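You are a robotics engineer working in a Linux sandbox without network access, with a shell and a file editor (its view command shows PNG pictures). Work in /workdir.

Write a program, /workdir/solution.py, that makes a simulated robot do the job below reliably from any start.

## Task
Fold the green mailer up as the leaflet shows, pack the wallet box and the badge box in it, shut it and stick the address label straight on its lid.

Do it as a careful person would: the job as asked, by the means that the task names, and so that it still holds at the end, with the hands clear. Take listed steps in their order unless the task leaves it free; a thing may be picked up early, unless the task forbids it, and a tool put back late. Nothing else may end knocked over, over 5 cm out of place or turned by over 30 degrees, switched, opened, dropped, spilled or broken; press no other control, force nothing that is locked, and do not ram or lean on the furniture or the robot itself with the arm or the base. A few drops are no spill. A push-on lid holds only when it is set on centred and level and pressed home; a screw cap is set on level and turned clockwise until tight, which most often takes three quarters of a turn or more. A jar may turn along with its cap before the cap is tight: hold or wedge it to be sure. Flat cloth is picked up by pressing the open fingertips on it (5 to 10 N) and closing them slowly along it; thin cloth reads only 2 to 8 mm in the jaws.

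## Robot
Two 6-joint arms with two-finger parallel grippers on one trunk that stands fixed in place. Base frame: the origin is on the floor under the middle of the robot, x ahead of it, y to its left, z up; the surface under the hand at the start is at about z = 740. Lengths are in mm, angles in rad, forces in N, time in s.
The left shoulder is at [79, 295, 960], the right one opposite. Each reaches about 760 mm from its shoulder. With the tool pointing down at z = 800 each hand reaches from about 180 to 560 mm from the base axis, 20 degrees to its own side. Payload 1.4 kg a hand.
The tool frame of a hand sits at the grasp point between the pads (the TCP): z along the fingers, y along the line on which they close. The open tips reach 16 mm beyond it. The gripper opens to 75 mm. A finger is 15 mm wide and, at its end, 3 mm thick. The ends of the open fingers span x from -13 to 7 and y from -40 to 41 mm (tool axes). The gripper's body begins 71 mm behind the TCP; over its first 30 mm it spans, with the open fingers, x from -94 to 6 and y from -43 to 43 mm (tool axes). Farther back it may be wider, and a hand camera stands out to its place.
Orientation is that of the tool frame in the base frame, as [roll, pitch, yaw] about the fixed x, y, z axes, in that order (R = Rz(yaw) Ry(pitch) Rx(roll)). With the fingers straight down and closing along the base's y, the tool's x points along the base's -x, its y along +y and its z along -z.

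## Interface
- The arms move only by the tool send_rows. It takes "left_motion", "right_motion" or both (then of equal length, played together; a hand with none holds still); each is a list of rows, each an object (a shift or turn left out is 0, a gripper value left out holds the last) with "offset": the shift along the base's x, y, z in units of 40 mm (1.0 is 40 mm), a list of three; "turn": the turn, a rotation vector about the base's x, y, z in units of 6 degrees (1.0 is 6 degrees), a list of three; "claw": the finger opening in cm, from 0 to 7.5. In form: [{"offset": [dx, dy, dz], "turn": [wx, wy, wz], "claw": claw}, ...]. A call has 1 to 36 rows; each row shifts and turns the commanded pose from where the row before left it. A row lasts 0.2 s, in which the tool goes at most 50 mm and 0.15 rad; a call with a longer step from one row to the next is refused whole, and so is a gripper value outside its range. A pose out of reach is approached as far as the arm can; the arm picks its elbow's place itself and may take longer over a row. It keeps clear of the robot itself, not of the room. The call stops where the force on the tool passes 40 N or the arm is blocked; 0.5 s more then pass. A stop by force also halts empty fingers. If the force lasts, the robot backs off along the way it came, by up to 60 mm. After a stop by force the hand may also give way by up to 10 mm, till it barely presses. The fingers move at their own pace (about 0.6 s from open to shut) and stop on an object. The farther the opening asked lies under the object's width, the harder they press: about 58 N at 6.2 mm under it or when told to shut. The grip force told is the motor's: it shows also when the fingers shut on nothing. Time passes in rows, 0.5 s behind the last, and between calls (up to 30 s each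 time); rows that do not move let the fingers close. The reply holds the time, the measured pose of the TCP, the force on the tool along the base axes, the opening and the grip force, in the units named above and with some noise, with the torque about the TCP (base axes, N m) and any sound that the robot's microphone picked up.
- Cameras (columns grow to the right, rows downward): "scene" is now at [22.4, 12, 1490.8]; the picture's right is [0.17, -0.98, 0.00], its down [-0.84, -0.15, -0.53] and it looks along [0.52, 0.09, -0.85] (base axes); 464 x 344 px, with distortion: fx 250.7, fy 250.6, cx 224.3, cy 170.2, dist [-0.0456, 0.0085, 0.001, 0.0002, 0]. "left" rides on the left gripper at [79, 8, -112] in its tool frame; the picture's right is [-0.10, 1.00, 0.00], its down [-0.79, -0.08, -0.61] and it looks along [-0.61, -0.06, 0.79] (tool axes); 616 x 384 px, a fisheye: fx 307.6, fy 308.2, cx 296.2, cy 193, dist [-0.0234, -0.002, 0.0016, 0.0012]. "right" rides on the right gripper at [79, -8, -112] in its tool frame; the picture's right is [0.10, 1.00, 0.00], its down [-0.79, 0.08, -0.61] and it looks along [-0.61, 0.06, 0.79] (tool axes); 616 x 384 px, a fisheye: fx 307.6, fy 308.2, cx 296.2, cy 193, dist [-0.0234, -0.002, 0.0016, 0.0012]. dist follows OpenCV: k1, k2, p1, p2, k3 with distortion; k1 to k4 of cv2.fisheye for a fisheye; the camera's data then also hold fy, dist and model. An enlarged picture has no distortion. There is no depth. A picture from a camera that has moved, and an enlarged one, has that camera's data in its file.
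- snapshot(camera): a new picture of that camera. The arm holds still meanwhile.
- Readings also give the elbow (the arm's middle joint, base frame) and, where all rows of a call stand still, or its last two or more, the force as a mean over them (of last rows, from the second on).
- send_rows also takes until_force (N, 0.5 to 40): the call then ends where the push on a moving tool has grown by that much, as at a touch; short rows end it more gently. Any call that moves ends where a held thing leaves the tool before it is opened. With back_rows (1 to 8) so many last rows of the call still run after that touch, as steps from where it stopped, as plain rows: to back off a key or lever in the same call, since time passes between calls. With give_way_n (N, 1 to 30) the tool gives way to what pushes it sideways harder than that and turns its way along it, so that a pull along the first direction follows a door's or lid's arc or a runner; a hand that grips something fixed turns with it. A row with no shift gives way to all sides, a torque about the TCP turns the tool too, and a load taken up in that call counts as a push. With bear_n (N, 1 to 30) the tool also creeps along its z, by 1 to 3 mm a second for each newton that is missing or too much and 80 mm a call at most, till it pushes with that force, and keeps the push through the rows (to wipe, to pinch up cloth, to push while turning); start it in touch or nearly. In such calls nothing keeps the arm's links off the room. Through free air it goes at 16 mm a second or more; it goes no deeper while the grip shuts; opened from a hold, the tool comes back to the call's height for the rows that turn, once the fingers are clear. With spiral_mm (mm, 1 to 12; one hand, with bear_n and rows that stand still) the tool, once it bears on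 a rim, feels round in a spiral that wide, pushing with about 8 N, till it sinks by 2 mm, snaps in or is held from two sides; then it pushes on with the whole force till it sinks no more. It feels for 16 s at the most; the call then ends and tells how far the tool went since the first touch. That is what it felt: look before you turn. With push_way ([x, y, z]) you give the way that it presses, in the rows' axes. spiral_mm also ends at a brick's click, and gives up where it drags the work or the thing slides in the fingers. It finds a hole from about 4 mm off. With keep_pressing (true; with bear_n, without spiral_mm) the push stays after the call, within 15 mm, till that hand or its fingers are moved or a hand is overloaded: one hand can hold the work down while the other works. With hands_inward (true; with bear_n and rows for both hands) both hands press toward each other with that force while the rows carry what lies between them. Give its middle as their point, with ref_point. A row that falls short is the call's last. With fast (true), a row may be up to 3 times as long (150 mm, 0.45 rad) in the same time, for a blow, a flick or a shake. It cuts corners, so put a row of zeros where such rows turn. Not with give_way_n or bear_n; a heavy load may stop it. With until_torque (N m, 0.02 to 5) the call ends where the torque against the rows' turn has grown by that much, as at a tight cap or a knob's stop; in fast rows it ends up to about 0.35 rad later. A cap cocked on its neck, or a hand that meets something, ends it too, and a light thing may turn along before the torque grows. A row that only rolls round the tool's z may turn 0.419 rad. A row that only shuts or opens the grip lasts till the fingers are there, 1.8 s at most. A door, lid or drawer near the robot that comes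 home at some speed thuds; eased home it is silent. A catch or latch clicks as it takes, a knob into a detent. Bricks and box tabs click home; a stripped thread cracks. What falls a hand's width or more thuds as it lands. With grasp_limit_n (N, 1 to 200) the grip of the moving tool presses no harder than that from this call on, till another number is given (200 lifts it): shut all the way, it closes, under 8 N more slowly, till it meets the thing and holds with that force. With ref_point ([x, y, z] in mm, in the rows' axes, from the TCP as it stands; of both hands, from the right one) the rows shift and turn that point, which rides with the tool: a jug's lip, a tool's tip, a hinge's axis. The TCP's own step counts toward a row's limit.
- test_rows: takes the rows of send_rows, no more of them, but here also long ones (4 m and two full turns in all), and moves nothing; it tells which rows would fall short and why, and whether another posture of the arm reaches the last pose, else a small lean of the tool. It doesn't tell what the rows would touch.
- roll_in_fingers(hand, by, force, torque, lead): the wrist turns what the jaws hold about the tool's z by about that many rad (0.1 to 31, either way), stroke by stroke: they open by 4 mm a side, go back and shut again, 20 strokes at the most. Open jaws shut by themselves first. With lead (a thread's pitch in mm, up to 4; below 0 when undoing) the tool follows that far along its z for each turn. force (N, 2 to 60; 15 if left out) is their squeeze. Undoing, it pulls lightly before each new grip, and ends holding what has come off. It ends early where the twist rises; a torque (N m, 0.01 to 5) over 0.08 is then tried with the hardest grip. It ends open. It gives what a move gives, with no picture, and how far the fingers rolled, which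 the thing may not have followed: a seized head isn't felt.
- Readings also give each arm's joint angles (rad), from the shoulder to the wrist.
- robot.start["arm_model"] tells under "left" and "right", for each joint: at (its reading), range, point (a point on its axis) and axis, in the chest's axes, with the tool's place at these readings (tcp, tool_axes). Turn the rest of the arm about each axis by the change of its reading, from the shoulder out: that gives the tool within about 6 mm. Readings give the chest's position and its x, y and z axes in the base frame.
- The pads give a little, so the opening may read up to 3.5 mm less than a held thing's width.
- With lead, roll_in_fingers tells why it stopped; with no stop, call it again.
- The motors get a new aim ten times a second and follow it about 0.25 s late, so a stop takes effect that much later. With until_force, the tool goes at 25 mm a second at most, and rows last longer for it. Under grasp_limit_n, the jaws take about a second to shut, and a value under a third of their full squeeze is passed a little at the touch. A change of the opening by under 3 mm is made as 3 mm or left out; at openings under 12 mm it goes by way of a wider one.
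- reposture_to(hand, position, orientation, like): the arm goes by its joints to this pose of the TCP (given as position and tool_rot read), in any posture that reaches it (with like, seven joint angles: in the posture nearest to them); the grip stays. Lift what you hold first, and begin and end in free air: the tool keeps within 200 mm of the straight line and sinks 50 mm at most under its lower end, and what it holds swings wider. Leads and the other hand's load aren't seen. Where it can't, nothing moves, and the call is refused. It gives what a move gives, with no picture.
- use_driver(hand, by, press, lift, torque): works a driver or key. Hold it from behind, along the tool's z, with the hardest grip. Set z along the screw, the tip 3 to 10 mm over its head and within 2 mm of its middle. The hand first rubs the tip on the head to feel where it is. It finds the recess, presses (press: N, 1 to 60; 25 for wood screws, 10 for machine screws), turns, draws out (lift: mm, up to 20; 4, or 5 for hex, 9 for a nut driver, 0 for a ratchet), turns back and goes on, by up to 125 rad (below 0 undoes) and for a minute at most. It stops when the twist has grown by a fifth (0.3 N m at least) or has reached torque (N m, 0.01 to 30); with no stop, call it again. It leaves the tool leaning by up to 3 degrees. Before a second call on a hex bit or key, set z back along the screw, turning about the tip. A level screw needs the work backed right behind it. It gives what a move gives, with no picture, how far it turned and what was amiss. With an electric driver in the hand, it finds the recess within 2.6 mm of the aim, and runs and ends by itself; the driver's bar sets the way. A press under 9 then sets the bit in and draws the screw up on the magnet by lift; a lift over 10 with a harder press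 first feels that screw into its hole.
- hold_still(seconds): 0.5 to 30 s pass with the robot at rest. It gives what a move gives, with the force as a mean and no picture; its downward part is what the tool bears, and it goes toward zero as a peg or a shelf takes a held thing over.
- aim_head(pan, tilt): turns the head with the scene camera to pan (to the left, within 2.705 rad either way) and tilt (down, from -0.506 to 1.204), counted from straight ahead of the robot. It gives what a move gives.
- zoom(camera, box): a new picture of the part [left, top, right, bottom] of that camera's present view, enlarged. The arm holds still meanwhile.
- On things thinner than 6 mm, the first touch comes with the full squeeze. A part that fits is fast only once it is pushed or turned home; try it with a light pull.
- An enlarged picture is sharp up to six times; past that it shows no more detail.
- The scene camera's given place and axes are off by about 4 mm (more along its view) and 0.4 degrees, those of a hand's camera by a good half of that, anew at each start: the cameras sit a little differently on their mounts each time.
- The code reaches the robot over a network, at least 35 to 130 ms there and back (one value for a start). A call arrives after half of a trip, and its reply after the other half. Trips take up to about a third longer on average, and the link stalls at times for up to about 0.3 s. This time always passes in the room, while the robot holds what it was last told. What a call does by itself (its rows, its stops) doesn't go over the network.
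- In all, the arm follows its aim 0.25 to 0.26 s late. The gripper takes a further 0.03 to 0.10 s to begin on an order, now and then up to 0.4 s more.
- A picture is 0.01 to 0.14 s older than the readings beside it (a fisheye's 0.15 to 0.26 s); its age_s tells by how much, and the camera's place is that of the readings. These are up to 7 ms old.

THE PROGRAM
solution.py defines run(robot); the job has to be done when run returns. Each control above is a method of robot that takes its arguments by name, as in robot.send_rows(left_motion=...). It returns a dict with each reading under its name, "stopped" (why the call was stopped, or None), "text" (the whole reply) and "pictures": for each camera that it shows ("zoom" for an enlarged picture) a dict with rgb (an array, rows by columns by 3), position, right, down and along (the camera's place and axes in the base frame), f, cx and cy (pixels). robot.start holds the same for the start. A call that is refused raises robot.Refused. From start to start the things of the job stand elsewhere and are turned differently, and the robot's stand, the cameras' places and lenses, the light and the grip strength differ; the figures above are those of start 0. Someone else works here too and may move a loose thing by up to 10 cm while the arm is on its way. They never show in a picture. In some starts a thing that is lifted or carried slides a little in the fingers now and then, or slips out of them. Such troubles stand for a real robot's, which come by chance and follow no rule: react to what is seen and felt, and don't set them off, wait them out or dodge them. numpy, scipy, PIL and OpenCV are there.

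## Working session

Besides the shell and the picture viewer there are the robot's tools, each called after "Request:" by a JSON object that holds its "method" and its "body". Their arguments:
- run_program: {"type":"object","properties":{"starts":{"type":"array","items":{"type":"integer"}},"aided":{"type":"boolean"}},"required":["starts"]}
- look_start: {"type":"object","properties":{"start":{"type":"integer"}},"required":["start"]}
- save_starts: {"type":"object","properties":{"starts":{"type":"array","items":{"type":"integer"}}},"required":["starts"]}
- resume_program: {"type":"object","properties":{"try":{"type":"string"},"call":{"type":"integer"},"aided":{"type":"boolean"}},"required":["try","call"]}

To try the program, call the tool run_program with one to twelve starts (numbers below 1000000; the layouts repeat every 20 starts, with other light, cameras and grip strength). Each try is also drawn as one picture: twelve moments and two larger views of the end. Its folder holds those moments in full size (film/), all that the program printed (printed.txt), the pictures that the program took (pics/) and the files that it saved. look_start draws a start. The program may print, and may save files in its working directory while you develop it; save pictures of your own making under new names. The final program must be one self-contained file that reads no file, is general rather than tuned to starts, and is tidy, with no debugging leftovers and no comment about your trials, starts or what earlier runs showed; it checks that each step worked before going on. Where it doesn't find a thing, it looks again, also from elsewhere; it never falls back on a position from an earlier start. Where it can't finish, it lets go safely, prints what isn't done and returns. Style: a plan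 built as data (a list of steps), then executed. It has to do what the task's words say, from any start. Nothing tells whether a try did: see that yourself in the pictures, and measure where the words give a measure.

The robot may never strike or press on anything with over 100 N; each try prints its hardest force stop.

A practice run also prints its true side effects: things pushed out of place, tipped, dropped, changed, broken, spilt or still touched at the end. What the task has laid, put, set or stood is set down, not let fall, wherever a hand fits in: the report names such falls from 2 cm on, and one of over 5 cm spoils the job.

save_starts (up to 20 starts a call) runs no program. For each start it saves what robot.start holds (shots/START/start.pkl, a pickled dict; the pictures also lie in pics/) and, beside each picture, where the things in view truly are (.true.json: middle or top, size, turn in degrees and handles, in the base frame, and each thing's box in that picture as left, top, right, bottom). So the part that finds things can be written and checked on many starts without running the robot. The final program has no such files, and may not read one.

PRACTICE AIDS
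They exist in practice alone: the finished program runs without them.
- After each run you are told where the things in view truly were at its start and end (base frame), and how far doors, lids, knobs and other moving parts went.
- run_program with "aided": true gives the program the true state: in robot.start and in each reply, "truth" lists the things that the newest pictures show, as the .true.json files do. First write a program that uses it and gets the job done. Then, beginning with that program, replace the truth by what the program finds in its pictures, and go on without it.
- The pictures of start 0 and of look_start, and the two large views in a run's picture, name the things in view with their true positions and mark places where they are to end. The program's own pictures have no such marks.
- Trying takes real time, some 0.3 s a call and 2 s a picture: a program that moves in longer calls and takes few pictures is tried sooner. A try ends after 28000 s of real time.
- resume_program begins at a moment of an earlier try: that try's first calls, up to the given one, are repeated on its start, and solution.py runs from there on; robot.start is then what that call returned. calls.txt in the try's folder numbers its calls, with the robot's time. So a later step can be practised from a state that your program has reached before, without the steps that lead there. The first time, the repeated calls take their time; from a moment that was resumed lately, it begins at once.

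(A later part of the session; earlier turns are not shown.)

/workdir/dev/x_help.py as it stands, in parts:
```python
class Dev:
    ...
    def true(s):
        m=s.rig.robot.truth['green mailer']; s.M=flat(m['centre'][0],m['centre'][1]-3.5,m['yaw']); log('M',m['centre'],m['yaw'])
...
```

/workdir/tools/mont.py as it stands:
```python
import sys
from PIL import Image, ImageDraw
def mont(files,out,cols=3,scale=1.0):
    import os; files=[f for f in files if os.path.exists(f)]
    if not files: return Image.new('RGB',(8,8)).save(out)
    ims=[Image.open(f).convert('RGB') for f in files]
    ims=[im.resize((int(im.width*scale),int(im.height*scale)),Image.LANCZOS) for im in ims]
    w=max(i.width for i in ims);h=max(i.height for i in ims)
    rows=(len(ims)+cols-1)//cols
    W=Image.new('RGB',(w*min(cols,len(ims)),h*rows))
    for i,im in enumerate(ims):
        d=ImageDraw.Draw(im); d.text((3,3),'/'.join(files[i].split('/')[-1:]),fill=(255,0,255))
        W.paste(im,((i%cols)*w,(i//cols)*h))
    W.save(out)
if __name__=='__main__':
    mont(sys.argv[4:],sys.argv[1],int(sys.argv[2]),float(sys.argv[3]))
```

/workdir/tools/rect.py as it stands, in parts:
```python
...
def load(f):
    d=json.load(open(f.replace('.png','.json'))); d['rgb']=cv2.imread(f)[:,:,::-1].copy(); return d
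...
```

```bash
cd /workdir; cat dev/x_dev.py dev/e29.py dev/dbg.py dev/c_sight.py; cat tools/dry.py tools/l.sh
```

```text
FINE=[False]
_move=Rig.move
def _logged(rig,paths,step=30.0,slips=0,**o):
    o['slips']=slips
    fr=sys._getframe(1); tag=fr.f_code.co_name
    n=len(next(iter(paths.values())))
    groups=[{s:p[i:i+1] for s,p in paths.items()} for i in range(n)] if FINE[0] and tag not in('travel','press','let_go') else [paths]
    for g in groups:
        try: _move(rig,g,step,**o)
        finally:
            for s in g:
                if tag not in('travel','let_go','press') or np.linalg.norm(rig.arms[s].miss())>9: brief(rig,s,tag)
Rig.move=_logged
_last=['']
def brief(rig,side,tag):
    a=rig.arms[side]; F=inv(HANDS[0].mailer.place) if HANDS else np.eye(4); R=F[:3,:3]; I=lambda v:','.join(str(int(round(x))) for x in v)
    now=set(re.sub(r'\.\d','',rig.robot.angles()).replace(', ',',').replace('] ',']').split()); d=' '.join(sorted(now-set(_last[0]))); _last[0]=now
    log(rig.robot.calls,tag[:5],side[0],I(carry(F,a.tip())),'m'+I(R@a.miss()),'f'+I(R@a.push()),f'w{a.width:.0f}',d)
import re
HANDS=[]
_need=need
def need(score,what):
    log('  need',what,round(float(score),2),'cpu',round(time.process_time(),1)); _need(score,what)
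TN={n:n for n in PANELS}|{'flap':'tuck flap','left wing':'left lid wing','right wing':'right lid wing'}
short=lambda n:''.join(w[0] for w in n.split()).upper()
def seen(h,pic=None,unsure=()):
    R=h.rig.robot; c0=R.calls; t0=time.process_time()
    if not hasattr(h.rig,'scene'): h.rig.scene=h.rig.look('scene')
    z=h.look(unsure); t=R.truth
    tr={n:t[TN[n]]['now'] for n in PANELS if 'now' in t.get(TN[n],{}) and t[TN[n]]['call']>c0}
    m=t.get('green mailer',{})
    log('SEEN',' '.join(f"{short(n)}={a:.0f}"+(f"({tr[n]:.0f})" if n in tr and abs(tr[n]-a)>3 else '' if n in tr else '?') for n,a in h.mailer.angles.items() if abs(a)>4 or abs(tr.get(n,0))>4),h.mailer.place[:2,3].round(),round(yaw_of(h.mailer.place)),m.get('centre'),m.get('yaw'),f'{time.process_time()-t0:.0f}s')
    if pic: z.mailer=(h.mailer.place,h.mailer.angles); keep(z,pic)
def until(h,name,panel,least,f,*a,tries=3,also=(),**k):
    for i in range(tries):
        if h.mailer.angles[panel]>=least: return
        step(h,name+str(i),f,*a,unsure=(panel,)+also,**k)
    if h.mailer.angles[panel]<least: raise SystemExit
def store(h,name): save(name,rig=h.rig,hands=h)
def resume(robot,path):
    d=restore(robot,path); rig=d['rig']
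    for s,a in rig.arms.items():
        if not hasattr(a,'wanted'):
            j=a.chain(np.zeros(6))[1]; a.shoulder=np.r_[j[0,:2],j[1,2]]; a.wanted=np.zeros(3); a.claw=a.width
    for s,a in rig.arms.items(): a.adrift=getattr(a,'adrift',False); a.posture=list(robot.start[s+'_joint angles'])
    h=d.get('hands') or Hands(rig,Mailer(d['blank'])); HANDS[:]=[h]
    h.things={n:Solid(s.name,s.frame,s.outline,s.low,s.high) for n,s in h.things.items()}; h.mailer=Mailer(h.mailer.place,h.mailer.angles)
    return h
def true_things(h):
    t=h.rig.robot.truth
    for n in ('wallet box','badge box','label feeder'):
        if n in t: x=t[n]; h.things[n]=block(n,flat(*x['centre'][:2],x['yaw']),x['size'])
def step(h,name,f,*a,fine=False,unsure=(),**k):
    FINE[0]=fine; log('==',name)
    try: f(h,*a,**k)
    except Trouble as e: log('TROUBLE',e)
    FINE[0]=False
    h.clear(); seen(h,name,unsure); store(h,name)
def shot(h,name,side=None,pts=None):
    m=h.mailer; pts=carry(m.place,[(-110,-70,0),(-110,70,90),(110,70,0),(110,-70,90)] if pts is None else pts)
    keep(h.rig.zoom('scene',h.rig.scene,pts),name+'_s'); log('  shot',name,h.rig.robot.angles())
    if side: keep(h.rig.look(side),name+'_h')
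def variant():
    import fcntl
    with open('/workdir/dev/variant.txt','r+') as f:
        fcntl.flock(f,fcntl.LOCK_EX); w=f.read().split(); f.seek(0); f.truncate(); f.write(' '.join(w[1:] or w))
    log('VARIANT',w[0]); return w[0]
def run(robot):
  try:
    h=resume(robot,'070_start14/ri0')
    for s in SIDES[1:]:
        until(h,s[0]+'i',s+' inner wall',13,lift_edge,s+' inner wall',(25,-25),32,tries=2)
        for k in range(1):
            step(h,f'{s[0]}s{k}',close_side,s,fine=True,unsure=(*side_walls(s),'front wall','back wall'))
            if h.mailer.angles[s+' outer wall']>80: break
        else: raise SystemExit
        step(h,s[0]+'p',press_side,s,unsure=('right front ear','right back ear'))
  except SystemExit: log('gave up')


# ---------------------------------------------------------------- development only
import sys, pickle, time, traceback
np.set_printoptions(precision=1, suppress=True, linewidth=200)
LOG = open('log.txt', 'w', buffering=1)
def log(*a):
    print(*a, file=LOG)
class Spy:
    def __init__(s, robot, calls=0):
        s._r = robot; s.start = robot.start; s.Refused = robot.Refused; s.calls = calls; s.truth = {}; s.last = {}
        s.eat(robot.start)
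    def eat(s, r):
        for t in r.get('truth') or []: s.truth[t['name'].replace('green mailer ', '')] = dict(t, call=s.calls)
        s.last = r
    def __getattr__(s, name):
        f = getattr(s._r, name)
        def g(**kw):
            r = f(**kw); s.calls += 1; s.eat(r)
            extra = [l for l in r['text'].split('\n') if any(w in l for w in ('sound', 'heard', 'click', 'reach', 'stopped', 'thud', 'left the'))]
            if extra: log('   !', s.calls, extra)
            return r
        return g
    def angles(s):
        short = lambda n: ''.join(w[0] for w in n.split()).upper() if n != 'left outer wall' or True else n
        out = ' '.join(f"{short(n)}={t['now']:.1f}" for n, t in sorted(s.truth.items()) if 'now' in t and t['call'] == s.calls and abs(t['now']) > 0.3)
        m = s.truth.get('green mailer')
        return out + (f" M={m['centre']} {m['yaw']} t{m['tilt']}" if m else '')
def state(rig, side, tag='', frame=None):
    a = rig.arms[side]; F = np.eye(4) if frame is None else inv(frame); R = F[:3, :3]
    log(f'[{rig.robot.calls}]', tag, side[0], 'tip', carry(F, a.tip()), 'miss', R @ a.miss(), 'push', R @ a.push(), f'w{a.width:.0f}', rig.robot.angles())
import types
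_m = types.ModuleType('sol'); sys.modules['sol'] = _m
def _register():
    for k, v in list(globals().items()):
        if isinstance(v, type) and v.__module__ in (__name__, 'sol', 'builtins') and k not in ('Spy',) and not k.startswith('_'):
            try: v.__module__ = 'sol'; setattr(_m, k, v)
            except TypeError: pass
def save(name, **things):
    _register()
    rig = things['rig']; robot = rig.robot; rig.robot = None
    pickle.dump(dict(things, calls=robot.calls), open(name + '.pkl', 'wb')); rig.robot = robot
    log('saved', name, 'at call', robot.calls)
def restore(robot, path):
    _register()
    d = pickle.load(open('/workdir/runs/' + path + '.pkl', 'rb'))
    d['rig'].robot = Spy(robot, d['calls'])
    return d
def keep(view, name):
    cv2.imwrite(name + '.png', view.rgb[:, :, ::-1])
    pickle.dump({k: v for k, v in view.__dict__.items()}, open(name + '.view', 'wb'))


# ---------------------------------------------------------------- seeing how the mailer is folded

HINGES = list(PANELS)[1:]


def panel_faces(name):
    """The faces of a panel, anticlockwise from outside, and whether each is green: cut edges are brown."""
    outline = PANELS[name][1]
    creases = [(at[:2], out[:2]) for other, (parent, _, at, out) in PANELS.items() if parent and name in (other, parent)]
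    faces = [([(*p, CARD) for p in outline], 1), ([(*p, 0) for p in outline[::-1]], 1)]
    for a, b in zip(outline, np.roll(outline, -1, 0)):
        creased = any(abs((a - at) @ out) + abs((b - at) @ out) < 3 for at, out in creases)
        faces.append(([(*a, 0), (*b, 0), (*b, CARD), (*a, CARD)], int(creased)))
    return [(list(PANELS).index(name), corners + corners[-1:] * (8 - len(corners)), green) for corners, green in faces]


OWNERS, CORNERS, GREEN = map(np.array, zip(*[face for name in PANELS for face in panel_faces(name)]))


def green_share(view):
    """For each pixel, how surely it shows the green card."""
    image = view.colours(0.5)
    lead = (image[..., 1] - image[..., ::2].max(-1)) / (image.sum(-1) + 15)
    full = np.median(lead[lead > 0.04]) if (lead > 0.04).any() else 0.12
    return np.clip((lead / full - 0.1) / 0.6, 0, 1).astype(np.float32)


def draw(view, mailer):
    """Where an enlarged picture would show the mailer's green."""
    frames = inv(view.pose) @ np.array([mailer.frames[name] for name in PANELS])
    corners = carry(frames[OWNERS], CORNERS)
    normals = np.cross(corners[:, 1] - corners[:, 0], corners[:, 2] - corners[:, 1])
    offsets = (normals * corners[:, 0]).sum(1)
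    at = corners[..., :2] / corners[..., 2:] * view.focal + view.centre
    size = view.rgb.shape[1::-1]
    low, high = np.clip(at.min(1), 0, size).astype(int), np.clip(at.max(1) + 2, 0, size).astype(int)
    u, v = [((np.arange(n) - c) / f).astype(np.float32) for n, c, f in zip(size, view.centre, view.focal)]
    nearness, green = np.zeros((2, *size[::-1]), np.float32)
    for i in np.flatnonzero((offsets < 0) & (high > low).all(1)):
        (left, top), (right, bottom) = low[i], high[i]
        inside = np.zeros((bottom - top, right - left), np.uint8)
        cv2.fillConvexPoly(inside, np.round((at[i] - low[i]) * 16).astype(np.int32), 1, shift=4)
        a, b, c = (normals[i] / offsets[i]).tolist()
        near = np.minimum(a * u[left:right] + (b * v[top:bottom, None] + c), 1 / corners[i, :, 2].min(), dtype=np.float32)
        shown = (inside > 0) & (near > nearness[top:bottom, left:right])
        np.copyto(nearness[top:bottom, left:right], near, where=shown)
        np.copyto(green[top:bottom, left:right], GREEN[i], where=shown)
    return green


class Fit:
    """Matches the mailer's model to an enlarged picture. A state is x, y, yaw and the angle of each crease."""

    STEPS = np.r_[0.6, 0.6, 0.25, [0.5 if name in ("back wall", "lid") else 1.0 for name in HINGES]]

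    def __init__(self, view, expected, unsure):
        self.view, self.seen = view, green_share(view)
        self.expected = self.state(expected)
        self.spread = np.r_[200, 200, 60, [50 if name in unsure else 4 for name in HINGES]]

    @staticmethod
    def state(mailer):
        return np.r_[mailer.place[:2, 3], yaw_of(mailer.place), [mailer.angles[name] for name in HINGES]]

    @staticmethod
    def mailer(state):
        return Mailer(flat(*state[:3]), dict(zip(HINGES, state[3:])))

    def misfit(self, state, blur):
        wrong = cv2.GaussianBlur(draw(self.view, self.mailer(state)) - self.seen, (0, 0), blur)
        every = max(1, int(blur))
        return wrong[::every, ::every].ravel() * every * 0.45

    def cost(self, state):
        wrong = self.misfit(state, 1.0)
        return wrong @ wrong + 8 * np.log1p(((state - self.expected) / self.spread) ** 2 / 8).sum()

    def refine(self, state, free, blurs):
        state = state.copy()
        for blur in blurs:
            probes = np.diag(self.STEPS * blur)[free]
            jac = np.array([(self.misfit(state + d, blur) - self.misfit(state - d, blur)) / (2 * d.sum()) for d in probes])
            for _ in range(3):
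                off = ((state - self.expected) / self.spread)[free]
                pull = 1 / (1 + off**2 / 8) / self.spread[free] ** 2
                change = np.linalg.solve(jac @ jac.T + np.diag(pull + 0.1 / probes.sum(1) ** 2),
                                         -jac @ self.misfit(state, blur) - pull * off * self.spread[free])
                state[free] += change
                state[3:] = state[3:].clip(-5, 145)
        return state

    def sweep(self, state, index):
        """The best state that differs from this one in a single crease."""
        angles = np.r_[state[index], np.arange(0, 125, 3.0)]
        return min((np.r_[state[:index], angle, state[index + 1:]] for angle in angles), key=self.cost)

    def best(self, guesses):
        place, every = np.arange(3), np.arange(len(self.expected))
        unsure = [i for i in every[3:] if self.spread[i] > 10]
        state = min((self.refine(self.state(guess), place, (12, 6, 3)) for guess in guesses), key=self.cost)
        for swept in (unsure, unsure, every[3:]):
            for index in swept:
                state = self.sweep(state, index)
            state = min(state, self.refine(state, every, (3, 1.5)), key=self.cost)
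        drawn = draw(self.view, self.mailer(state))
        wrong = cv2.GaussianBlur(drawn - self.seen, (0, 0), 1.5) * cv2.dilate(drawn, np.ones((13, 13)))
        return self.mailer(state), (wrong**2).sum() / (drawn.sum() + 1)
# dry run of the planners, no robot: python3 tools/dry.py 'code'
exec(open('/workdir/tools/env.py').read())
st=pickle.load(open(f'/workdir/shots/14/start.pkl','rb'))
class R:
    start=st; calls=0
    def angles(s): return ''
rig=Rig(R())
def fake(paths,step=30,**o):
    for s,p in paths.items():
        a=rig.arms[s]
        for m in p:
            m=m if isinstance(m,Mark) else Mark(m); a.aim=m.tool; a.wanted=np.array(m.force,float)
            if m.claw is not None: a.width=a.claw=max(m.claw,0)
rig.move=fake; rig.wait=lambda s:None
Arm.tool=lambda a:a.aim
Arm.learn_friction=lambda a:None
NEEDS=[]
def crease(*a): pass
def need_(): pass
Rig.settle=lambda *a,**k:None
def need(score,what): NEEDS.append((what,round(float(score),2)))
def H(x,y,yaw=-90,**ang):
    h=Hands(rig,Mailer(flat(x,y,yaw),{k.replace('_',' '):v for k,v in ang.items()}))
    for s,a in rig.arms.items(): a.aim=h.home(s); a.width=0; a.wanted=np.zeros(3)
    return h
def why(side,tool,width,solids,touched=(),other=None):
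    a=rig.arms[side]; q,room=a.solve(tool); p=balls(a,tool,width); out=[(room/0.2,'J%d'%(np.minimum(q-a.limits[:,0],a.limits[:,1]-q).argmin()+1))]
    for so in [TOP,*ROBOT,*solids]:
        c=WANTED>1.5; c[:FINGERS]&=so.name not in touched; c[-2:]&=so.name!='robot'
        g=np.where(c,(so.distance(p)-RADII)/(20 if so.name=='robot' else WANTED+1e-9),9); out.append((g.min(),f'{so.name}#{g.argmin()-FINGERS}'))
    if other is not None: out.append((((cdist(other[:,:3],p[COARSE])-other[:,3:]-SHY[COARSE]).min()-8)/16,'other'))
    z=tool[:3,2]
    return f'lean{np.degrees(np.arccos(-z[2])):.0f} az{np.degrees(np.arctan2(-z[0],z[1])):.0f} '+' '.join(f'{n}:{v:.2f}' for v,n in sorted(out)[:2])
VERB=[False]
_lay=Hands.lay_out
def lay(h,side,stages,other=None):
    t,s=_lay(h,side,stages,other)
    if VERB[0]:
        for i,(tool,g) in enumerate(zip(t,stages)): print('  ',i,why(side,tool,0,h.solids(g.mailer),g.touched,other),'fit',g.fit and g.fit(tool[None,:3,:3]).round(2))
    return t,s
Hands.lay_out=lay
_fh=Hands.find_hold
def fh(h,side,spots,shapes,other,width=0):
    T_,s=_fh(h,side,spots,shapes,other,width); t=T_.tool
    if VERB[0]: print('   hold',round(s,2),carry(inv(h.mailer.place)@t,TIP).round(),why(side,t,width,sum([h.solids(x) for x in shapes],[]),('base',),other))
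    return T_,s
Hands.find_hold=fh
def T(f,h,*a,**k):
    NEEDS.clear(); t=time.time(); f(h,*a,**k)
    for s,b in rig.arms.items(): b.aim=h.home(s); b.width=0; b.wanted=np.zeros(3)
    return min(n[1] for n in NEEDS)
exec(sys.argv[1])
#!/bin/bash
# compact view of the newest run's log
d=$(ls -d /workdir/runs/* | tail -${N:-1} | head -1); echo $d
sed -e 's/  */ /g' -e 's/\[ /[/g' -e 's/\.0\b//g' $d/log.txt | grep -v "${V:-zzzz}" | cut -c1-${W:-200}; tail -${T:-4} $d/printed.txt | cut -c1-200
```

```bash
cd /workdir; ls runs/073_start14 | head -50; ls runs/073_start14/film | head -20; ls pics; cat shots/14/pics/*scene.true.json | head -c 3500
```

```text
calls.txt
film
film.png
log.txt
pics
printed.txt
rp.pkl
rp.png
rp.view
rs0.pkl
rs0.png
rs0.view
solution.py
00_860s.png
01_860s.png
02_906s.png
03_906s.png
04_906s.png
05_906s.png
06_954s.png
07_954s.png
08_954s.png
09_954s.png
10_983s.png
11_983s.png
{"time_s": 0.0, "things": [{"name": "green mailer", "centre": [406.0, 57.0, 741.0], "size": [166.0, 103.0, 3.0], "yaw": -88.0, "tilt": 0, "foot_top_z": [740.0, 743.0], "box": [193, 136, 234, 158]}, {"name": "wallet box", "centre": [450.0, 349.0, 749.0], "size": [85.0, 52.0, 18.0], "yaw": -94.0, "tilt": 0, "foot_top_z": [740.0, 758.0], "box": [134, 129, 157, 143]}, {"name": "green mailer inside", "top": [410.0, 58.0, 743.0], "size": [122.0, 76.0], "yaw": -88.0}, {"name": "badge box", "centre": [563.0, 351.0, 748.0], "size": [80.0, 45.0, 17.0], "yaw": -160.0, "tilt": 0, "foot_top_z": [740.0, 757.0], "box": [142, 105, 156, 124]}, {"name": "address label", "centre": [511.0, -311.0, 815.0], "size": [60.0, 85.0, 0.0], "yaw": -75.0, "tilt": 0, "foot_top_z": [814.0, 816.0], "box": [294, 109, 316, 126]}, {"name": "green mailer right front ear", "centre": [331.0, -48.0, 741.0], "handles":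 [[335.0, -65.0, 741.0]], "moves": "turns", "axis": [-1.0, -0.04, 0.0], "pivot": [328.0, -26.0, 741.0], "now": -0.0, "shut_open": [90.0, 0.0], "box": [233, 158, 245, 170]}, {"name": "green mailer front wall", "centre": [326.0, 54.0, 741.0], "moves": "turns", "axis": [-0.04, 1.0, 0.0], "pivot": [355.0, 55.0, 741.0], "now": 0.0, "shut_open": [90.0, 0.0], "box": [193, 157, 234, 172]}, {"name": "green mailer right outer wall", "centre": [410.0, -56.0, 741.0], "moves": "turns", "axis": [-1.0, -0.04, 0.0], "pivot": [409.0, -26.0, 741.0], "now": -0.0, "shut_open": [90.0, 0.0], "box": [233, 135, 248, 158]}, {"name": "green mailer right wall top", "centre": [412.0, -88.0, 741.0], "moves": "turns", "axis": [-1.0, -0.04, 0.0], "pivot": [412.0, -85.0, 741.0], "now": -0.0, "shut_open": [90.0, 0.0], "box": [247, 141, 250, 156]}, {"name": "green mailer right inner wall", "centre": [413.0, -120.0, 741.0], "handles": [[414.0, -142.0, 741.0]], "moves": "turns", "axis": [-1.0, -0.04, 0.0], "pivot": [412.0, -92.0, 741.0], "now": -0.0, "shut_open": [90.0, 0.0], "box": [248, 141, 260, 156]}, {"name": "green mailer right back ear", "centre": [490.0, -42.0, 741.0], "handles": [[486.0, -59.0, 741.0]], "moves": "turns", "axis": [-1.0, -0.04, 0.0], "pivot": [491.0, -19.0, 741.0], "now": 0.0, "shut_open": [90.0, 0.0]}, {"name": "green mailer left front ear", "centre": [323.0, 157.0, 741.0], "handles": [[326.0, 174.0, 741.0]], "moves": "turns", "axis": [1.0, 0.04, 0.0], "pivot": [322.0, 134.0, 741.0], "now": -0.0, "shut_open": [90.0, 0.0], "box": [182, 159, 193, 171]}, {"name": "green mailer back wall", "centre": [487.0, 60.0, 741.0], "moves": "turns", "axis": [0.04, -1.0, 0.0], "pivot": [458.0, 59.0, 741.0], "now": -0.0, "shut_open": [90.0, 0.0], "box": [194, 124, 228, 136]}, {"name": "green mailer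 left outer wall", "centre": [402.0, 170.0, 741.0], "moves": "turns", "axis": [1.0, 0.04, 0.0], "pivot": [403.0, 141.0, 741.0], "now": -0.0, "shut_open": [90.0, 0.0], "box": [178, 136, 193, 159]}, {"name": "green mailer left wall top", "centre": [401.0, 203.0, 741.0], "moves": "turns", "axis": [1.0, 0.04, 0.0], "pivot": [401.0, 200.0, 741.0], "now": -0.0, "shut_open": [90.0, 0.0], "box": [176, 137, 180, 158]}, {"name": "green mailer right lid wing", "centre": [570.0, -30.0, 741.0], "handles": [[581.0, -50.0, 741.0]], "moves": "turns", "axis": [-1.0, -0.04, 0.0], "pivot": [568.0, -9.0, 741.0], "now": 0.0, "shut_open": [90.0, 0.0], "box": [229, 106, 240, 112]}]}
```

View /workdir/runs/073_start14/rp.png

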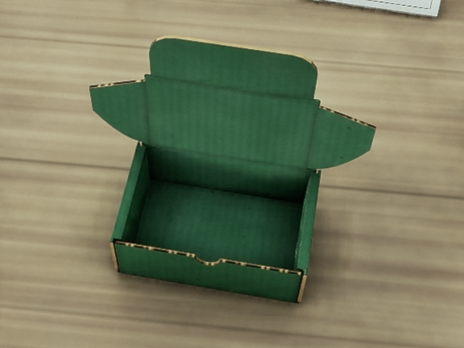

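```bash
cd /workdir; ls runs | head -80 | tr '\n' ' '; ls runs/001*/ runs/002* | head -40; cat dev/b_blank.py; cat dev/cal_dev.py
```

```text
002_start1 003_start14 004_start14 005_start14 005_start18 006_start14 007_start14 008_start14 009_start14 010_start14 011_start14 012_start14 013_start14 014_start14 015_start14 016_start14 017_start14 018_start14 019_start14 020_start14 021_start14 022_start14 023_start14 024_start14 025_start14 026_start14 027_start14 028_start14 029_start14 030_start14 031_start14 032_start14 033_start14 034_start14 035_start14 036_start14 037_start14 038_start14 039_start14 040_start14 041_start14 042_start14 043_start14 044_start14 045_start14 046_start14 047_start14 048_start14 049_start14 050_start14 051_start14 052_start14 053_start14 054_start14 055_start14 056_start14 057_start14 058_start14 059_start14 060_start14 061_start14 062_start14 063_start14 064_start14 065_start14 066_start14 067_start14 068_start14 069_start14 070_start14 071_start14 072_start14 073_start14 runs/002_start1:
pics


# ---------------------------------------------------------------- the flat blank

# The mailer's frame lies on the table under the middle of its base: x to the right, y toward the lid.
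HALF_OUTLINE = [(10.5, -110.3), (80.3, -110.3), (80.3, -108.5), (102.5, -107), (127.3, -92.7), (127.3, -58),
                (124, -54.5), (124, -52.7), (143, -52.7), (143, -48.7), (206, -45.7), (206, 45.7), (143, 48.7),
                (143, 52.7), (124, 52.7), (124, 54.5), (127.3, 58), (127.3, 92.7), (102.5, 106.7), (80.3, 108.3),
                (80.3, 110.3), (72.5, 113), (85, 116), (97, 124), (110, 138), (121.7, 155), (121.7, 185.3),
                (72.5, 202.7), (72.5, 210), (67.5, 210), (67.5, 242), (66, 249.7), (61.6, 256.1), (55.2, 260.5),
                (47.5, 262)]
OUTLINE = np.array(HALF_OUTLINE + [(-x, y) for x, y in HALF_OUTLINE[::-1]] + [(-7.4, -102.9), (0, -99.8), (7.4, -102.9)])
CARD = 3.0


def rim(outline, step=4.0, z=CARD):
    """Points along an anticlockwise outline, and the outward direction at each."""
    points, outward = [], []
    for a, b in zip(outline, np.roll(outline, -1, 0)):
        length = np.linalg.norm(b - a)
        if length > 6:
            for t in np.linspace(2, length - 2, int(length / step)) / length:
                points.append([*(a + t * (b - a)), z])
                outward.append([(b - a)[1] / length, (a - b)[0] / length, 0])
    return np.array(points), np.array(outward)


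def card_and_table(view):
    """Soft masks of green card and of bare table."""
    image = view.colours()
    green = np.nan_to_num(greenness(image), nan=0.03)
    masks = green > 0.05, (green < 0.015) & (np.nan_to_num(image.sum(-1)) > 150)
    return [cv2.GaussianBlur(m.astype(np.float32), (0, 0), 1.5) for m in masks]


def spot_blank(view):
    """The rough pose of the flat blank, by sliding and turning its shape over the green on the table."""
    cell = 4.0
    xs, ys = np.arange(-100, 1000, cell), np.arange(-750, 750, cell)
    green = greenness(view.from_above(pose((0, 0, TABLE)), xs, ys))
    votes = np.where(green > 0.05, 1.0, np.where(green < 0.0, -0.7, 0.0)).astype(np.float32)
    best = (0.0, None)
    for yaw in range(-180, 180, 3):
        shape = np.zeros((151, 151), np.uint8)
        corners = OUTLINE @ flat(0, 0, yaw)[:2, :2].T / cell + 75
        cv2.fillPoly(shape, [np.round(corners).astype(np.int32)], 1)
        stamp = shape - 0.7 * (cv2.dilate(shape, np.ones((7, 7))) - shape)
        _, score, _, (col, row) = cv2.minMaxLoc(cv2.matchTemplate(votes, stamp.astype(np.float32), cv2.TM_CCORR))
        if score / shape.sum() > best[0]:
            best = (score / shape.sum(), flat(xs[col + 75], ys[row + 75], yaw))
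    return best[1] if best[0] > 0.55 else None


def across(view, camera, points, outward):
    """Where rim points fall in a picture, and the outward direction across the rim there."""
    at = view.project(points, camera)
    along = view.project(points + np.cross((0, 0, 1), outward), camera) - at
    normal = np.column_stack([along[:, 1], -along[:, 0]]) / (np.linalg.norm(along, axis=1)[:, None] + 1e-9)
    return at, normal * np.sign(((view.project(points + outward, camera) - at) * normal).sum(1))[:, None]


def sight_blank(view, blank, slop):
    """The camera's pose in the flat blank's frame and its covariance, from the blank's outline.

    slop is how far (degrees) the camera may point from where the view has it."""
    points, outward = rim(OUTLINE)
    card, table = card_and_table(view)
    image = view.colours()
    shade = np.ascontiguousarray(image[..., 1] - image[..., 0])
    guess = inv(blank) @ view.pose

    def agreement(camera):
        inner = sample(card, view.project((points - 5 * outward)[None, ::3], camera))
        return np.nansum(inner * sample(table, view.project((points + 5 * outward)[None, ::3], camera)))

    turns = np.radians(np.arange(-slop, slop + 0.1, 1.0))
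    camera = max((guess @ pose(rot=from_vector((a, b, c))) for a in turns for b in turns for c in turns[::2]),
                 key=agreement)
    trust = np.diag([0.003] * 3 + [100] * 3)
    for reach in (14, 10, 7, 5, 3, 3, 3):
        at, normal = across(view, camera, points, outward)
        offsets = np.arange(-reach - 3, reach + 3.01, 0.25)
        lines = at[:, None] + offsets[None, :, None] * normal[:, None]
        profile = sample(shade, lines)
        fall = np.nan_to_num(profile[:, 8:-16] - profile[:, 16:-8])
        fall *= (sample(card, lines)[:, :-24] > 0.6) & (sample(table, lines)[:, 24:] > 0.6)
        peak = fall.argmax(1)
        found = (fall.max(1) > 6) & (peak > 0) & (peak < fall.shape[1] - 1)
        seen = offsets[12:-12][peak]
        probes = np.diag([0.1] * 3 + [0.0005] * 3)
        jac = np.column_stack([((view.project(points, nudged(camera, d)) - at) * normal).sum(1) / d.max()
                               for d in probes])
        step = np.zeros(6)
        for _ in range(8):
            weights = found / (1 + ((seen - jac @ step) / (reach / 5)) ** 2)
            information = jac.T @ (jac * weights[:, None]) + trust
            step = np.linalg.solve(information, jac.T @ (weights * seen) - trust @ gap(guess, camera))
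        camera = nudged(camera, step)
    agreeing = found & (np.abs(seen - jac @ step) < 1.2)
    if agreeing.sum() < 70 or agreeing.sum() < 0.7 * found.sum():
        return None
    return camera, np.linalg.inv(information) * 1.5


def level(t):
    """The pose on the table that is nearest to t."""
    return flat(t[0, 3], t[1, 3], yaw_of(t))


class Calibration:
    """Finds the arms' joint errors, the cameras' mounts and the blank's pose from sightings of the blank."""

    WOBBLE = np.radians([0.1, 0.1, 0.05, 0.18, 0.13, 0.18])

    def __init__(self, rig, blank):
        self.rig, self.blank, self.sightings = rig, blank, []
        self.first_seen = np.r_[blank[:2, 3], yaw_of(blank), TABLE]

    def add(self, side, view):
        arm = self.rig.arms[side]
        first = sum(s[0] is arm for s in self.sightings) < 2
        sighting = sight_blank(view, self.blank, 8 if first else 3)
        if sighting is not None:
            self.sightings.append((arm, arm.q.copy(), arm.slack.copy(), *sighting))
            self.solve()
        return sighting is not None

    def solve(self):
        arms = list(self.rig.arms.values())
        size = len(Arm.USUAL)
        usual = np.r_[Arm.USUAL, Arm.USUAL, self.first_seen]
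        spread = np.r_[Arm.SPREAD, Arm.SPREAD, 4, 4, 0.3, 0.2]
        x = usual.copy()

        def camera(x, arm, q, slack):
            errors = x[size * arms.index(arm):][:size]
            return inv(flat(*x[-4:])) @ arm.true_tool(q, slack, errors) @ arm.lens(errors)

        for _ in range(3):
            information, pull = np.diag(spread ** -2.0), (usual - x) / spread**2
            for arm, q, slack, seen, covariance in self.sightings:
                now, jac = camera(x, arm, q, slack), np.zeros((6, len(x)))
                own = size * arms.index(arm)
                for i in [*range(own, own + size), -4, -3, -2, -1]:
                    probe = np.eye(len(x))[i] * spread[i] * 0.01
                    jac[:, i] = gap(now, camera(x + probe, arm, q, slack)) / probe[i]
                wobble = jac[:, own:own + 6] * self.WOBBLE
                weight = np.linalg.inv(covariance + wobble @ wobble.T + np.diag([0.2] * 3 + [1e-6] * 3))
                information += jac.T @ weight @ jac
                pull += jac.T @ weight @ gap(now, seen)
            x += np.linalg.solve(information, pull)
        self.blank = flat(*x[-4:])
        for i, arm in enumerate(arms):
            arm.errors = x[size * i:][:size]
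            arm.restart()
def park(side):
    s=1 if side=='left' else -1
    return hand((290,s*410,950))
def tour(arm, blank):
    """Poses from which the hand's camera sees the blank."""
    out=[]
    middle=carry(blank,(0,40,0))
    base=np.degrees(np.arctan2(*(middle-arm.points[0])[1::-1]))
    for turn,steep,dist in ((0,62,270),(-70,55,230),(-35,85,240),(35,45,230),(80,70,230),(30,88,210),(0,45,200)):
        for shift in (0,40,80,120):
            a=np.radians(base+turn*arm.sign); e=np.radians(steep)
            look=np.array([np.cos(a)*np.cos(e),np.sin(a)*np.cos(e),-np.sin(e)])
            target=middle+unit((arm.points[0]-middle)*[1,1,0])*shift
            ee=e+np.radians(24)
            along=np.array([np.cos(a)*np.cos(ee),np.sin(a)*np.cos(ee),-np.sin(ee)])
            t=hand((0,0,0),along,(-np.cos(a)*np.sin(ee),-np.sin(a)*np.sin(ee),-np.cos(ee)))
            t[:3,3]+=target-look*dist-(t@arm.mount)[:3,3]
            t[2,3]+=max(0,TABLE+60-carry(t,TIP)[2])
            q,room=arm.solve(t)
            if room>0.15 and t[0,3]>220: out.append(t); break
    return out
def calibrate(robot):
    rig=Rig(Spy(robot)); t0=time.process_time()
    rig.move({s:[Mark(park(s),0)] for s in SIDES})
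    rig.note(rig.robot.aim_head(pan=0.1,tilt=1.0))
    scene=rig.look('scene'); blank=spot_blank(scene); log(blank[:3,3],yaw_of(blank),rig.robot.angles(),time.process_time()-t0)
    close=rig.zoom('scene',scene,carry(blank,rim(OUTLINE)[0]))
    cam,_=sight_blank(close,blank,2); blank=level(close.pose@inv(cam)); log(blank[:3,3],yaw_of(blank),(close.pose@inv(cam))[:3,2:])
    cal=Calibration(rig,blank)
    for side in SIDES:
        arm=rig.arms[side]
        for t in tour(arm,cal.blank):
            rig.move({side:[t]},step=40); arm.learn_friction(); state(rig,side,'tour')
            v=rig.look(side); before=v.pose; ok=cal.add(side,v)
            log(ok, 'innov',gap(before,cal.blank@cal.sightings[-1][3])*[1,1,1,57,57,57],'blank',cal.blank[:3,3],round(yaw_of(cal.blank),1),np.degrees(arm.errors[:6]),arm.errors[10:13],round(time.process_time()-t0,1))
        rig.move({side:[raised(arm.aim,40),park(side)]},step=40); state(rig,side,'park')
        log('lag',np.degrees(arm.lag))
    blank=cal.blank
    rig.scene_error=blank@cam@inv(close.pose)
    log('scene',gap(close.pose,blank@cam)*[1,1,1,57,57,57])
    save('cal',rig=rig,blank=blank)
    return rig,blankls: cannot access 'runs/001*/': No such file or directory
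```

View /workdir/runs/073_start14/film.png

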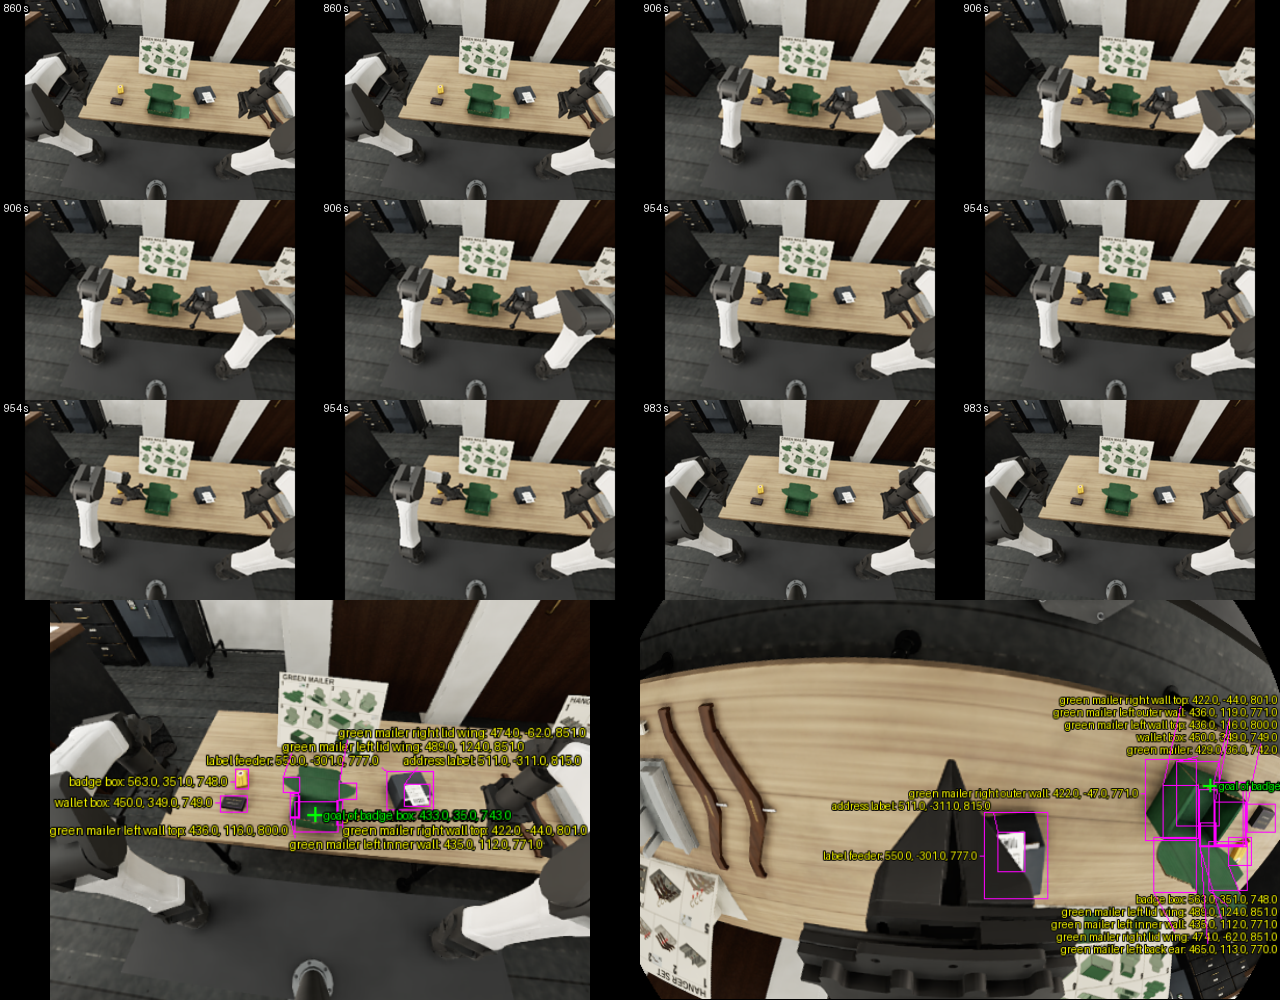

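```bash
cd /workdir; ls runs/002_start1/pics runs/003_start14/ runs/003_start14/pics | head -40; ls /tmp/*.png | head -40
```

```text
runs/002_start1/pics:
000_left.json
000_left.png
000_right.json
000_right.png
000_scene.json
000_scene.png

runs/003_start14/:
calls.txt
film
film.png
pics
printed.txt
solution.py

runs/003_start14/pics:
000_left.json
000_left.png
000_right.json
000_right.png
000_scene.json
000_scene.png
003_scene.json
003_scene.png
004_zoom.json
004_zoom.png
005_zoom.json
005_zoom.png
006_zoom.json
006_zoom.png
007_zoom.json
007_zoom.png
008_zoom.json
008_zoom.png
009_zoom.json
009_zoom.png
010_zoom.json
010_zoom.png
/tmp/all_scene.png
/tmp/g_s.png
/tmp/m.png
/tmp/m2.png
/tmp/rect0.png
/tmp/sq_s.png
```

```bash
cd /workdir; python3 tools/mont.py /tmp/m.png 3 1 runs/003_start14/pics/0*zoom.png
```

```text
(no output)
```

View /tmp/m.png

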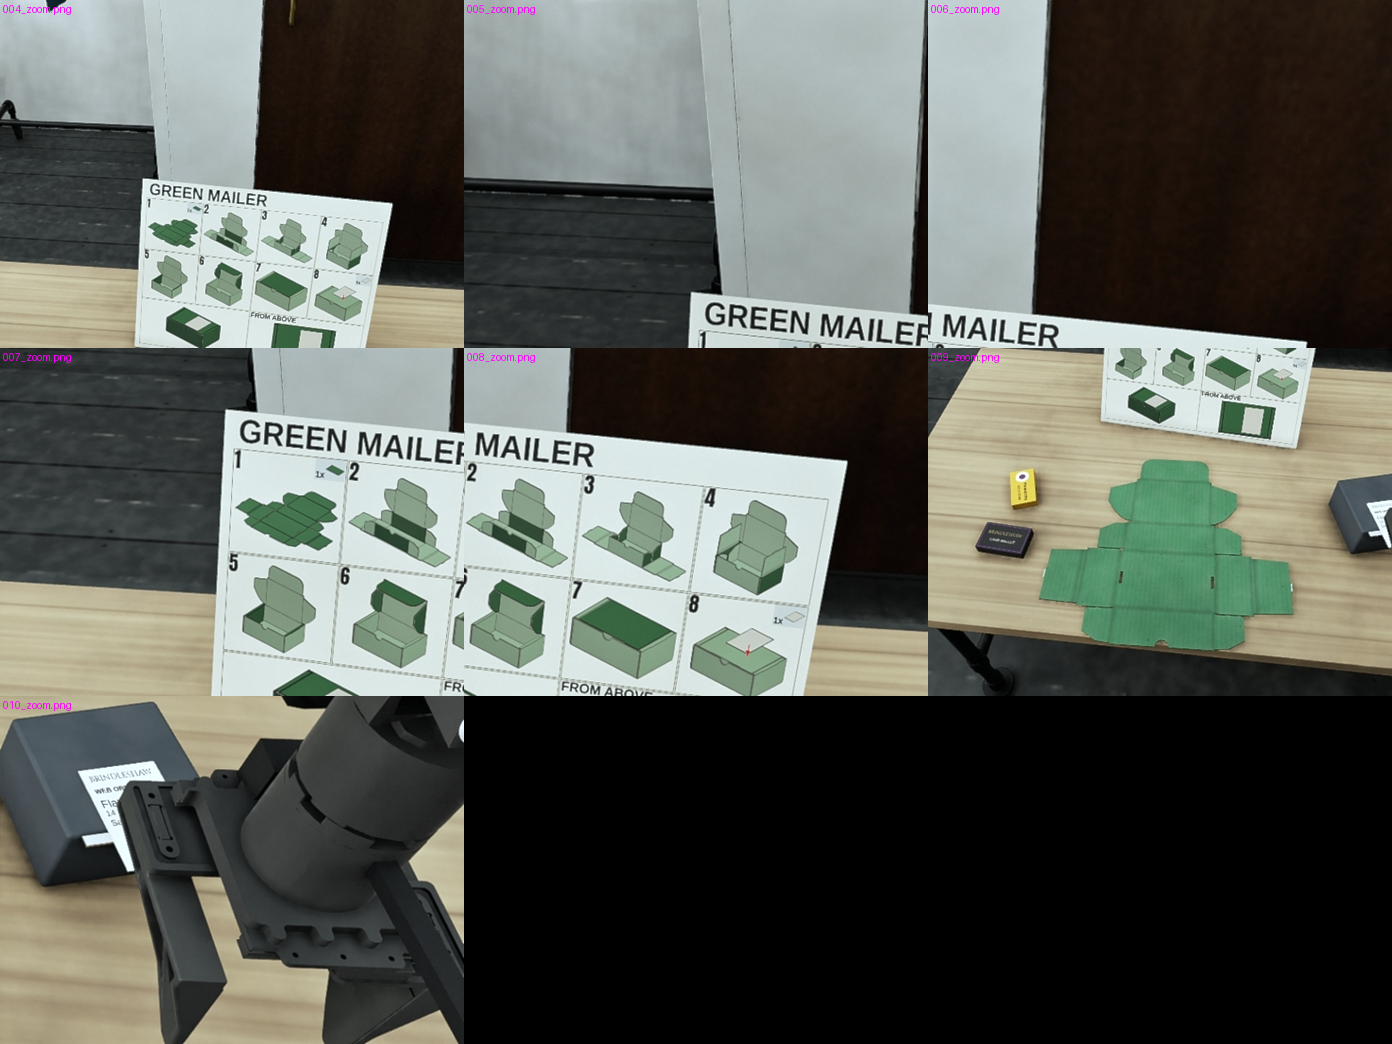

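```bash
cd /workdir; cat > /tmp/lay.py <<'E'
import json,glob,numpy as np
for s in range(20):
    T={}
    for f in glob.glob(f'shots/{s}/pics/*.true.json'):
        for t in json.load(open(f))['things']: T[t['name']]=t
    o=f'{s:2d}'
    for n in ('green mailer','wallet box','badge box','address label','label feeder'):
        t=T.get(n)
        if not t: o+=f' | {n[:3]} ?'; continue
        c=np.array(t['centre']); o+=f" | {n[:3]} {c[0]:.0f},{c[1]:.0f},{c[2]:.0f} {t['yaw']:.0f}"
        if 'box' in n:
            d=c[:2]-(60,300); o+=f" r{np.hypot(*d):.0f} a{(t['yaw']-np.degrees(np.arctan2(d[1],d[0]))+90)%180-90:.0f}"
            if t.get('tilt'): o+=f" t{t['tilt']}"
    print(o, {n:T[n]['size'] for n in ('wallet box','badge box','address label') if n in T} if s<3 else '')
    if s in (0,1): print([n for n in T if 'green' not in n])
E
python3 /tmp/lay.py; grep -h -o '"name": "[^"]*goal[^}]*}' shots/*/pics/*.true.json | head -5
```

```text
 0 | gre 420,78,741 -69 | wal 583,266,751 -171 r524 a13 t2 | bad 429,450,748 -175 r398 a-17 | add 433,-249,815 -88 | lab ? {'wallet box': [85.0, 52.0, 18.0], 'badge box': [80.0, 45.0, 17.0], 'address label': [60.0, 85.0, 0.0]}
['wallet box', 'badge box', 'address label']
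 1 | gre 314,115,741 -77 | wal 412,325,749 123 r353 a-61 | bad 558,371,748 -84 r503 a88 | add 452,-255,815 -61 | lab ? {'wallet box': [85.0, 52.0, 18.0], 'badge box': [80.0, 45.0, 17.0], 'address label': [60.0, 85.0, 0.0]}
['wallet box', 'badge box', 'address label']
 2 | gre 255,-146,741 -81 | wal 357,123,749 59 r346 a90 | bad 496,209,748 -73 r445 a-61 | add 243,-499,815 -51 | lab ? {'wallet box': [85.0, 52.0, 18.0], 'badge box': [80.0, 45.0, 17.0], 'address label': [60.0, 85.0, 0.0]}
 3 | gre 290,157,741 -114 | wal 346,336,752 -107 r288 a66 | bad 511,352,748 -122 r454 a51 | add 512,-269,815 -122 | lab ? 
 4 | gre 284,62,742 -70 | wal 232,290,751 -177 r172 a6 t4 | bad 345,283,748 -5 r286 a-2 | add 368,-330,815 -119 | lab ? 
 5 | gre 334,62,741 -57 | wal 323,293,749 141 r263 a-37 | bad 627,306,748 -71 r567 a-72 | add 329,-351,815 -79 | lab ? 
 6 | gre 367,-3,741 -54 | wal 578,182,751 -16 r531 a-3 t3 | bad 296,269,748 -9 r238 a-2 | add 499,-291,815 -106 | lab ? 
 7 | gre 311,195,741 -82 | wal 584,301,751 -42 r524 a-42 t3 | bad 470,484,748 48 r449 a24 | add 529,-138,815 -94 | lab ? 
 8 | gre 450,162,741 -56 | wal 477,414,749 73 r432 a58 | bad 601,297,751 120 r541 a-60 | add 551,-137,815 -67 | lab ? 
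 9 | gre 286,32,742 -118 | wal 440,195,751 -117 r394 a78 t4 | bad 556,253,748 -90 r498 a-85 | add 446,-307,815 -52 | lab ? 
10 | gre 395,98,741 -80 | wal 462,361,749 -114 r407 a57 | bad 577,192,751 124 r528 a-44 | add 536,-343,815 -79 | lab ? 
11 | gre 314,54,741 -83 | wal 418,272,749 104 r359 a-72 | bad 516,305,748 -37 r456 a-38 | add 551,-385,815 -122 | lab ? 
12 | gre 448,3,741 -117 | wal 444,290,749 -51 r384 a-50 | bad 615,301,748 -106 r555 a74 | add 628,-310,815 -73 | lab ? 
13 | gre 303,-37,741 -111 | wal 372,220,749 -3 r322 a11 | bad 234,401,748 -9 r201 a-39 | add 316,-344,815 -80 | lab ? 
14 | gre 406,57,741 -88 | wal 450,349,749 -94 r393 a79 | bad 563,351,748 -160 r506 a14 | add 511,-311,815 -75 | lab ? 
15 | gre 342,-30,741 -109 | wal 243,250,749 -151 r190 a44 | bad 469,300,748 67 r409 a67 | add 389,-404,815 -69 | lab ? 
16 | gre 437,49,742 -114 | wal 462,264,751 -164 r404 a21 t5 | bad 647,156,748 110 r604 a-56 | add 406,-373,815 -111 | lab 444,-388,777 -111 
17 | gre 338,-30,742 -52 | wal 487,214,751 -63 r436 a-52 t2 | bad 380,363,748 32 r326 a21 | add 489,-280,815 -124 | lab ? 
18 | gre 297,59,741 -92 | wal 376,331,749 87 r318 a81 | bad 503,321,748 59 r443 a56 | add 407,-346,815 -126 | lab ? 
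19 | gre 259,60,741 -118 | wal 283,255,751 -180 r227 a11 t2 | bad 442,365,748 154 r387 a-36 | add 399,-271,815 -119 | lab ? 
```

```bash
cd /workdir; python3 tools/mont.py /tmp/m.png 4 0.85 $(for s in 0 1 2 3 4 5 6 7 8 9 10 11 12 13 14 15 16 17 18 19; do echo shots/$s/pics/000_scene.png; done); cat tools/mont.py
```

```text
import sys
from PIL import Image, ImageDraw
def mont(files,out,cols=3,scale=1.0):
    import os; files=[f for f in files if os.path.exists(f)]
    if not files: return Image.new('RGB',(8,8)).save(out)
    ims=[Image.open(f).convert('RGB') for f in files]
    ims=[im.resize((int(im.width*scale),int(im.height*scale)),Image.LANCZOS) for im in ims]
    w=max(i.width for i in ims);h=max(i.height for i in ims)
    rows=(len(ims)+cols-1)//cols
    W=Image.new('RGB',(w*min(cols,len(ims)),h*rows))
    for i,im in enumerate(ims):
        d=ImageDraw.Draw(im); d.text((3,3),'/'.join(files[i].split('/')[-1:]),fill=(255,0,255))
        W.paste(im,((i%cols)*w,(i//cols)*h))
    W.save(out)
if __name__=='__main__':
    mont(sys.argv[4:],sys.argv[1],int(sys.argv[2]),float(sys.argv[3]))
```

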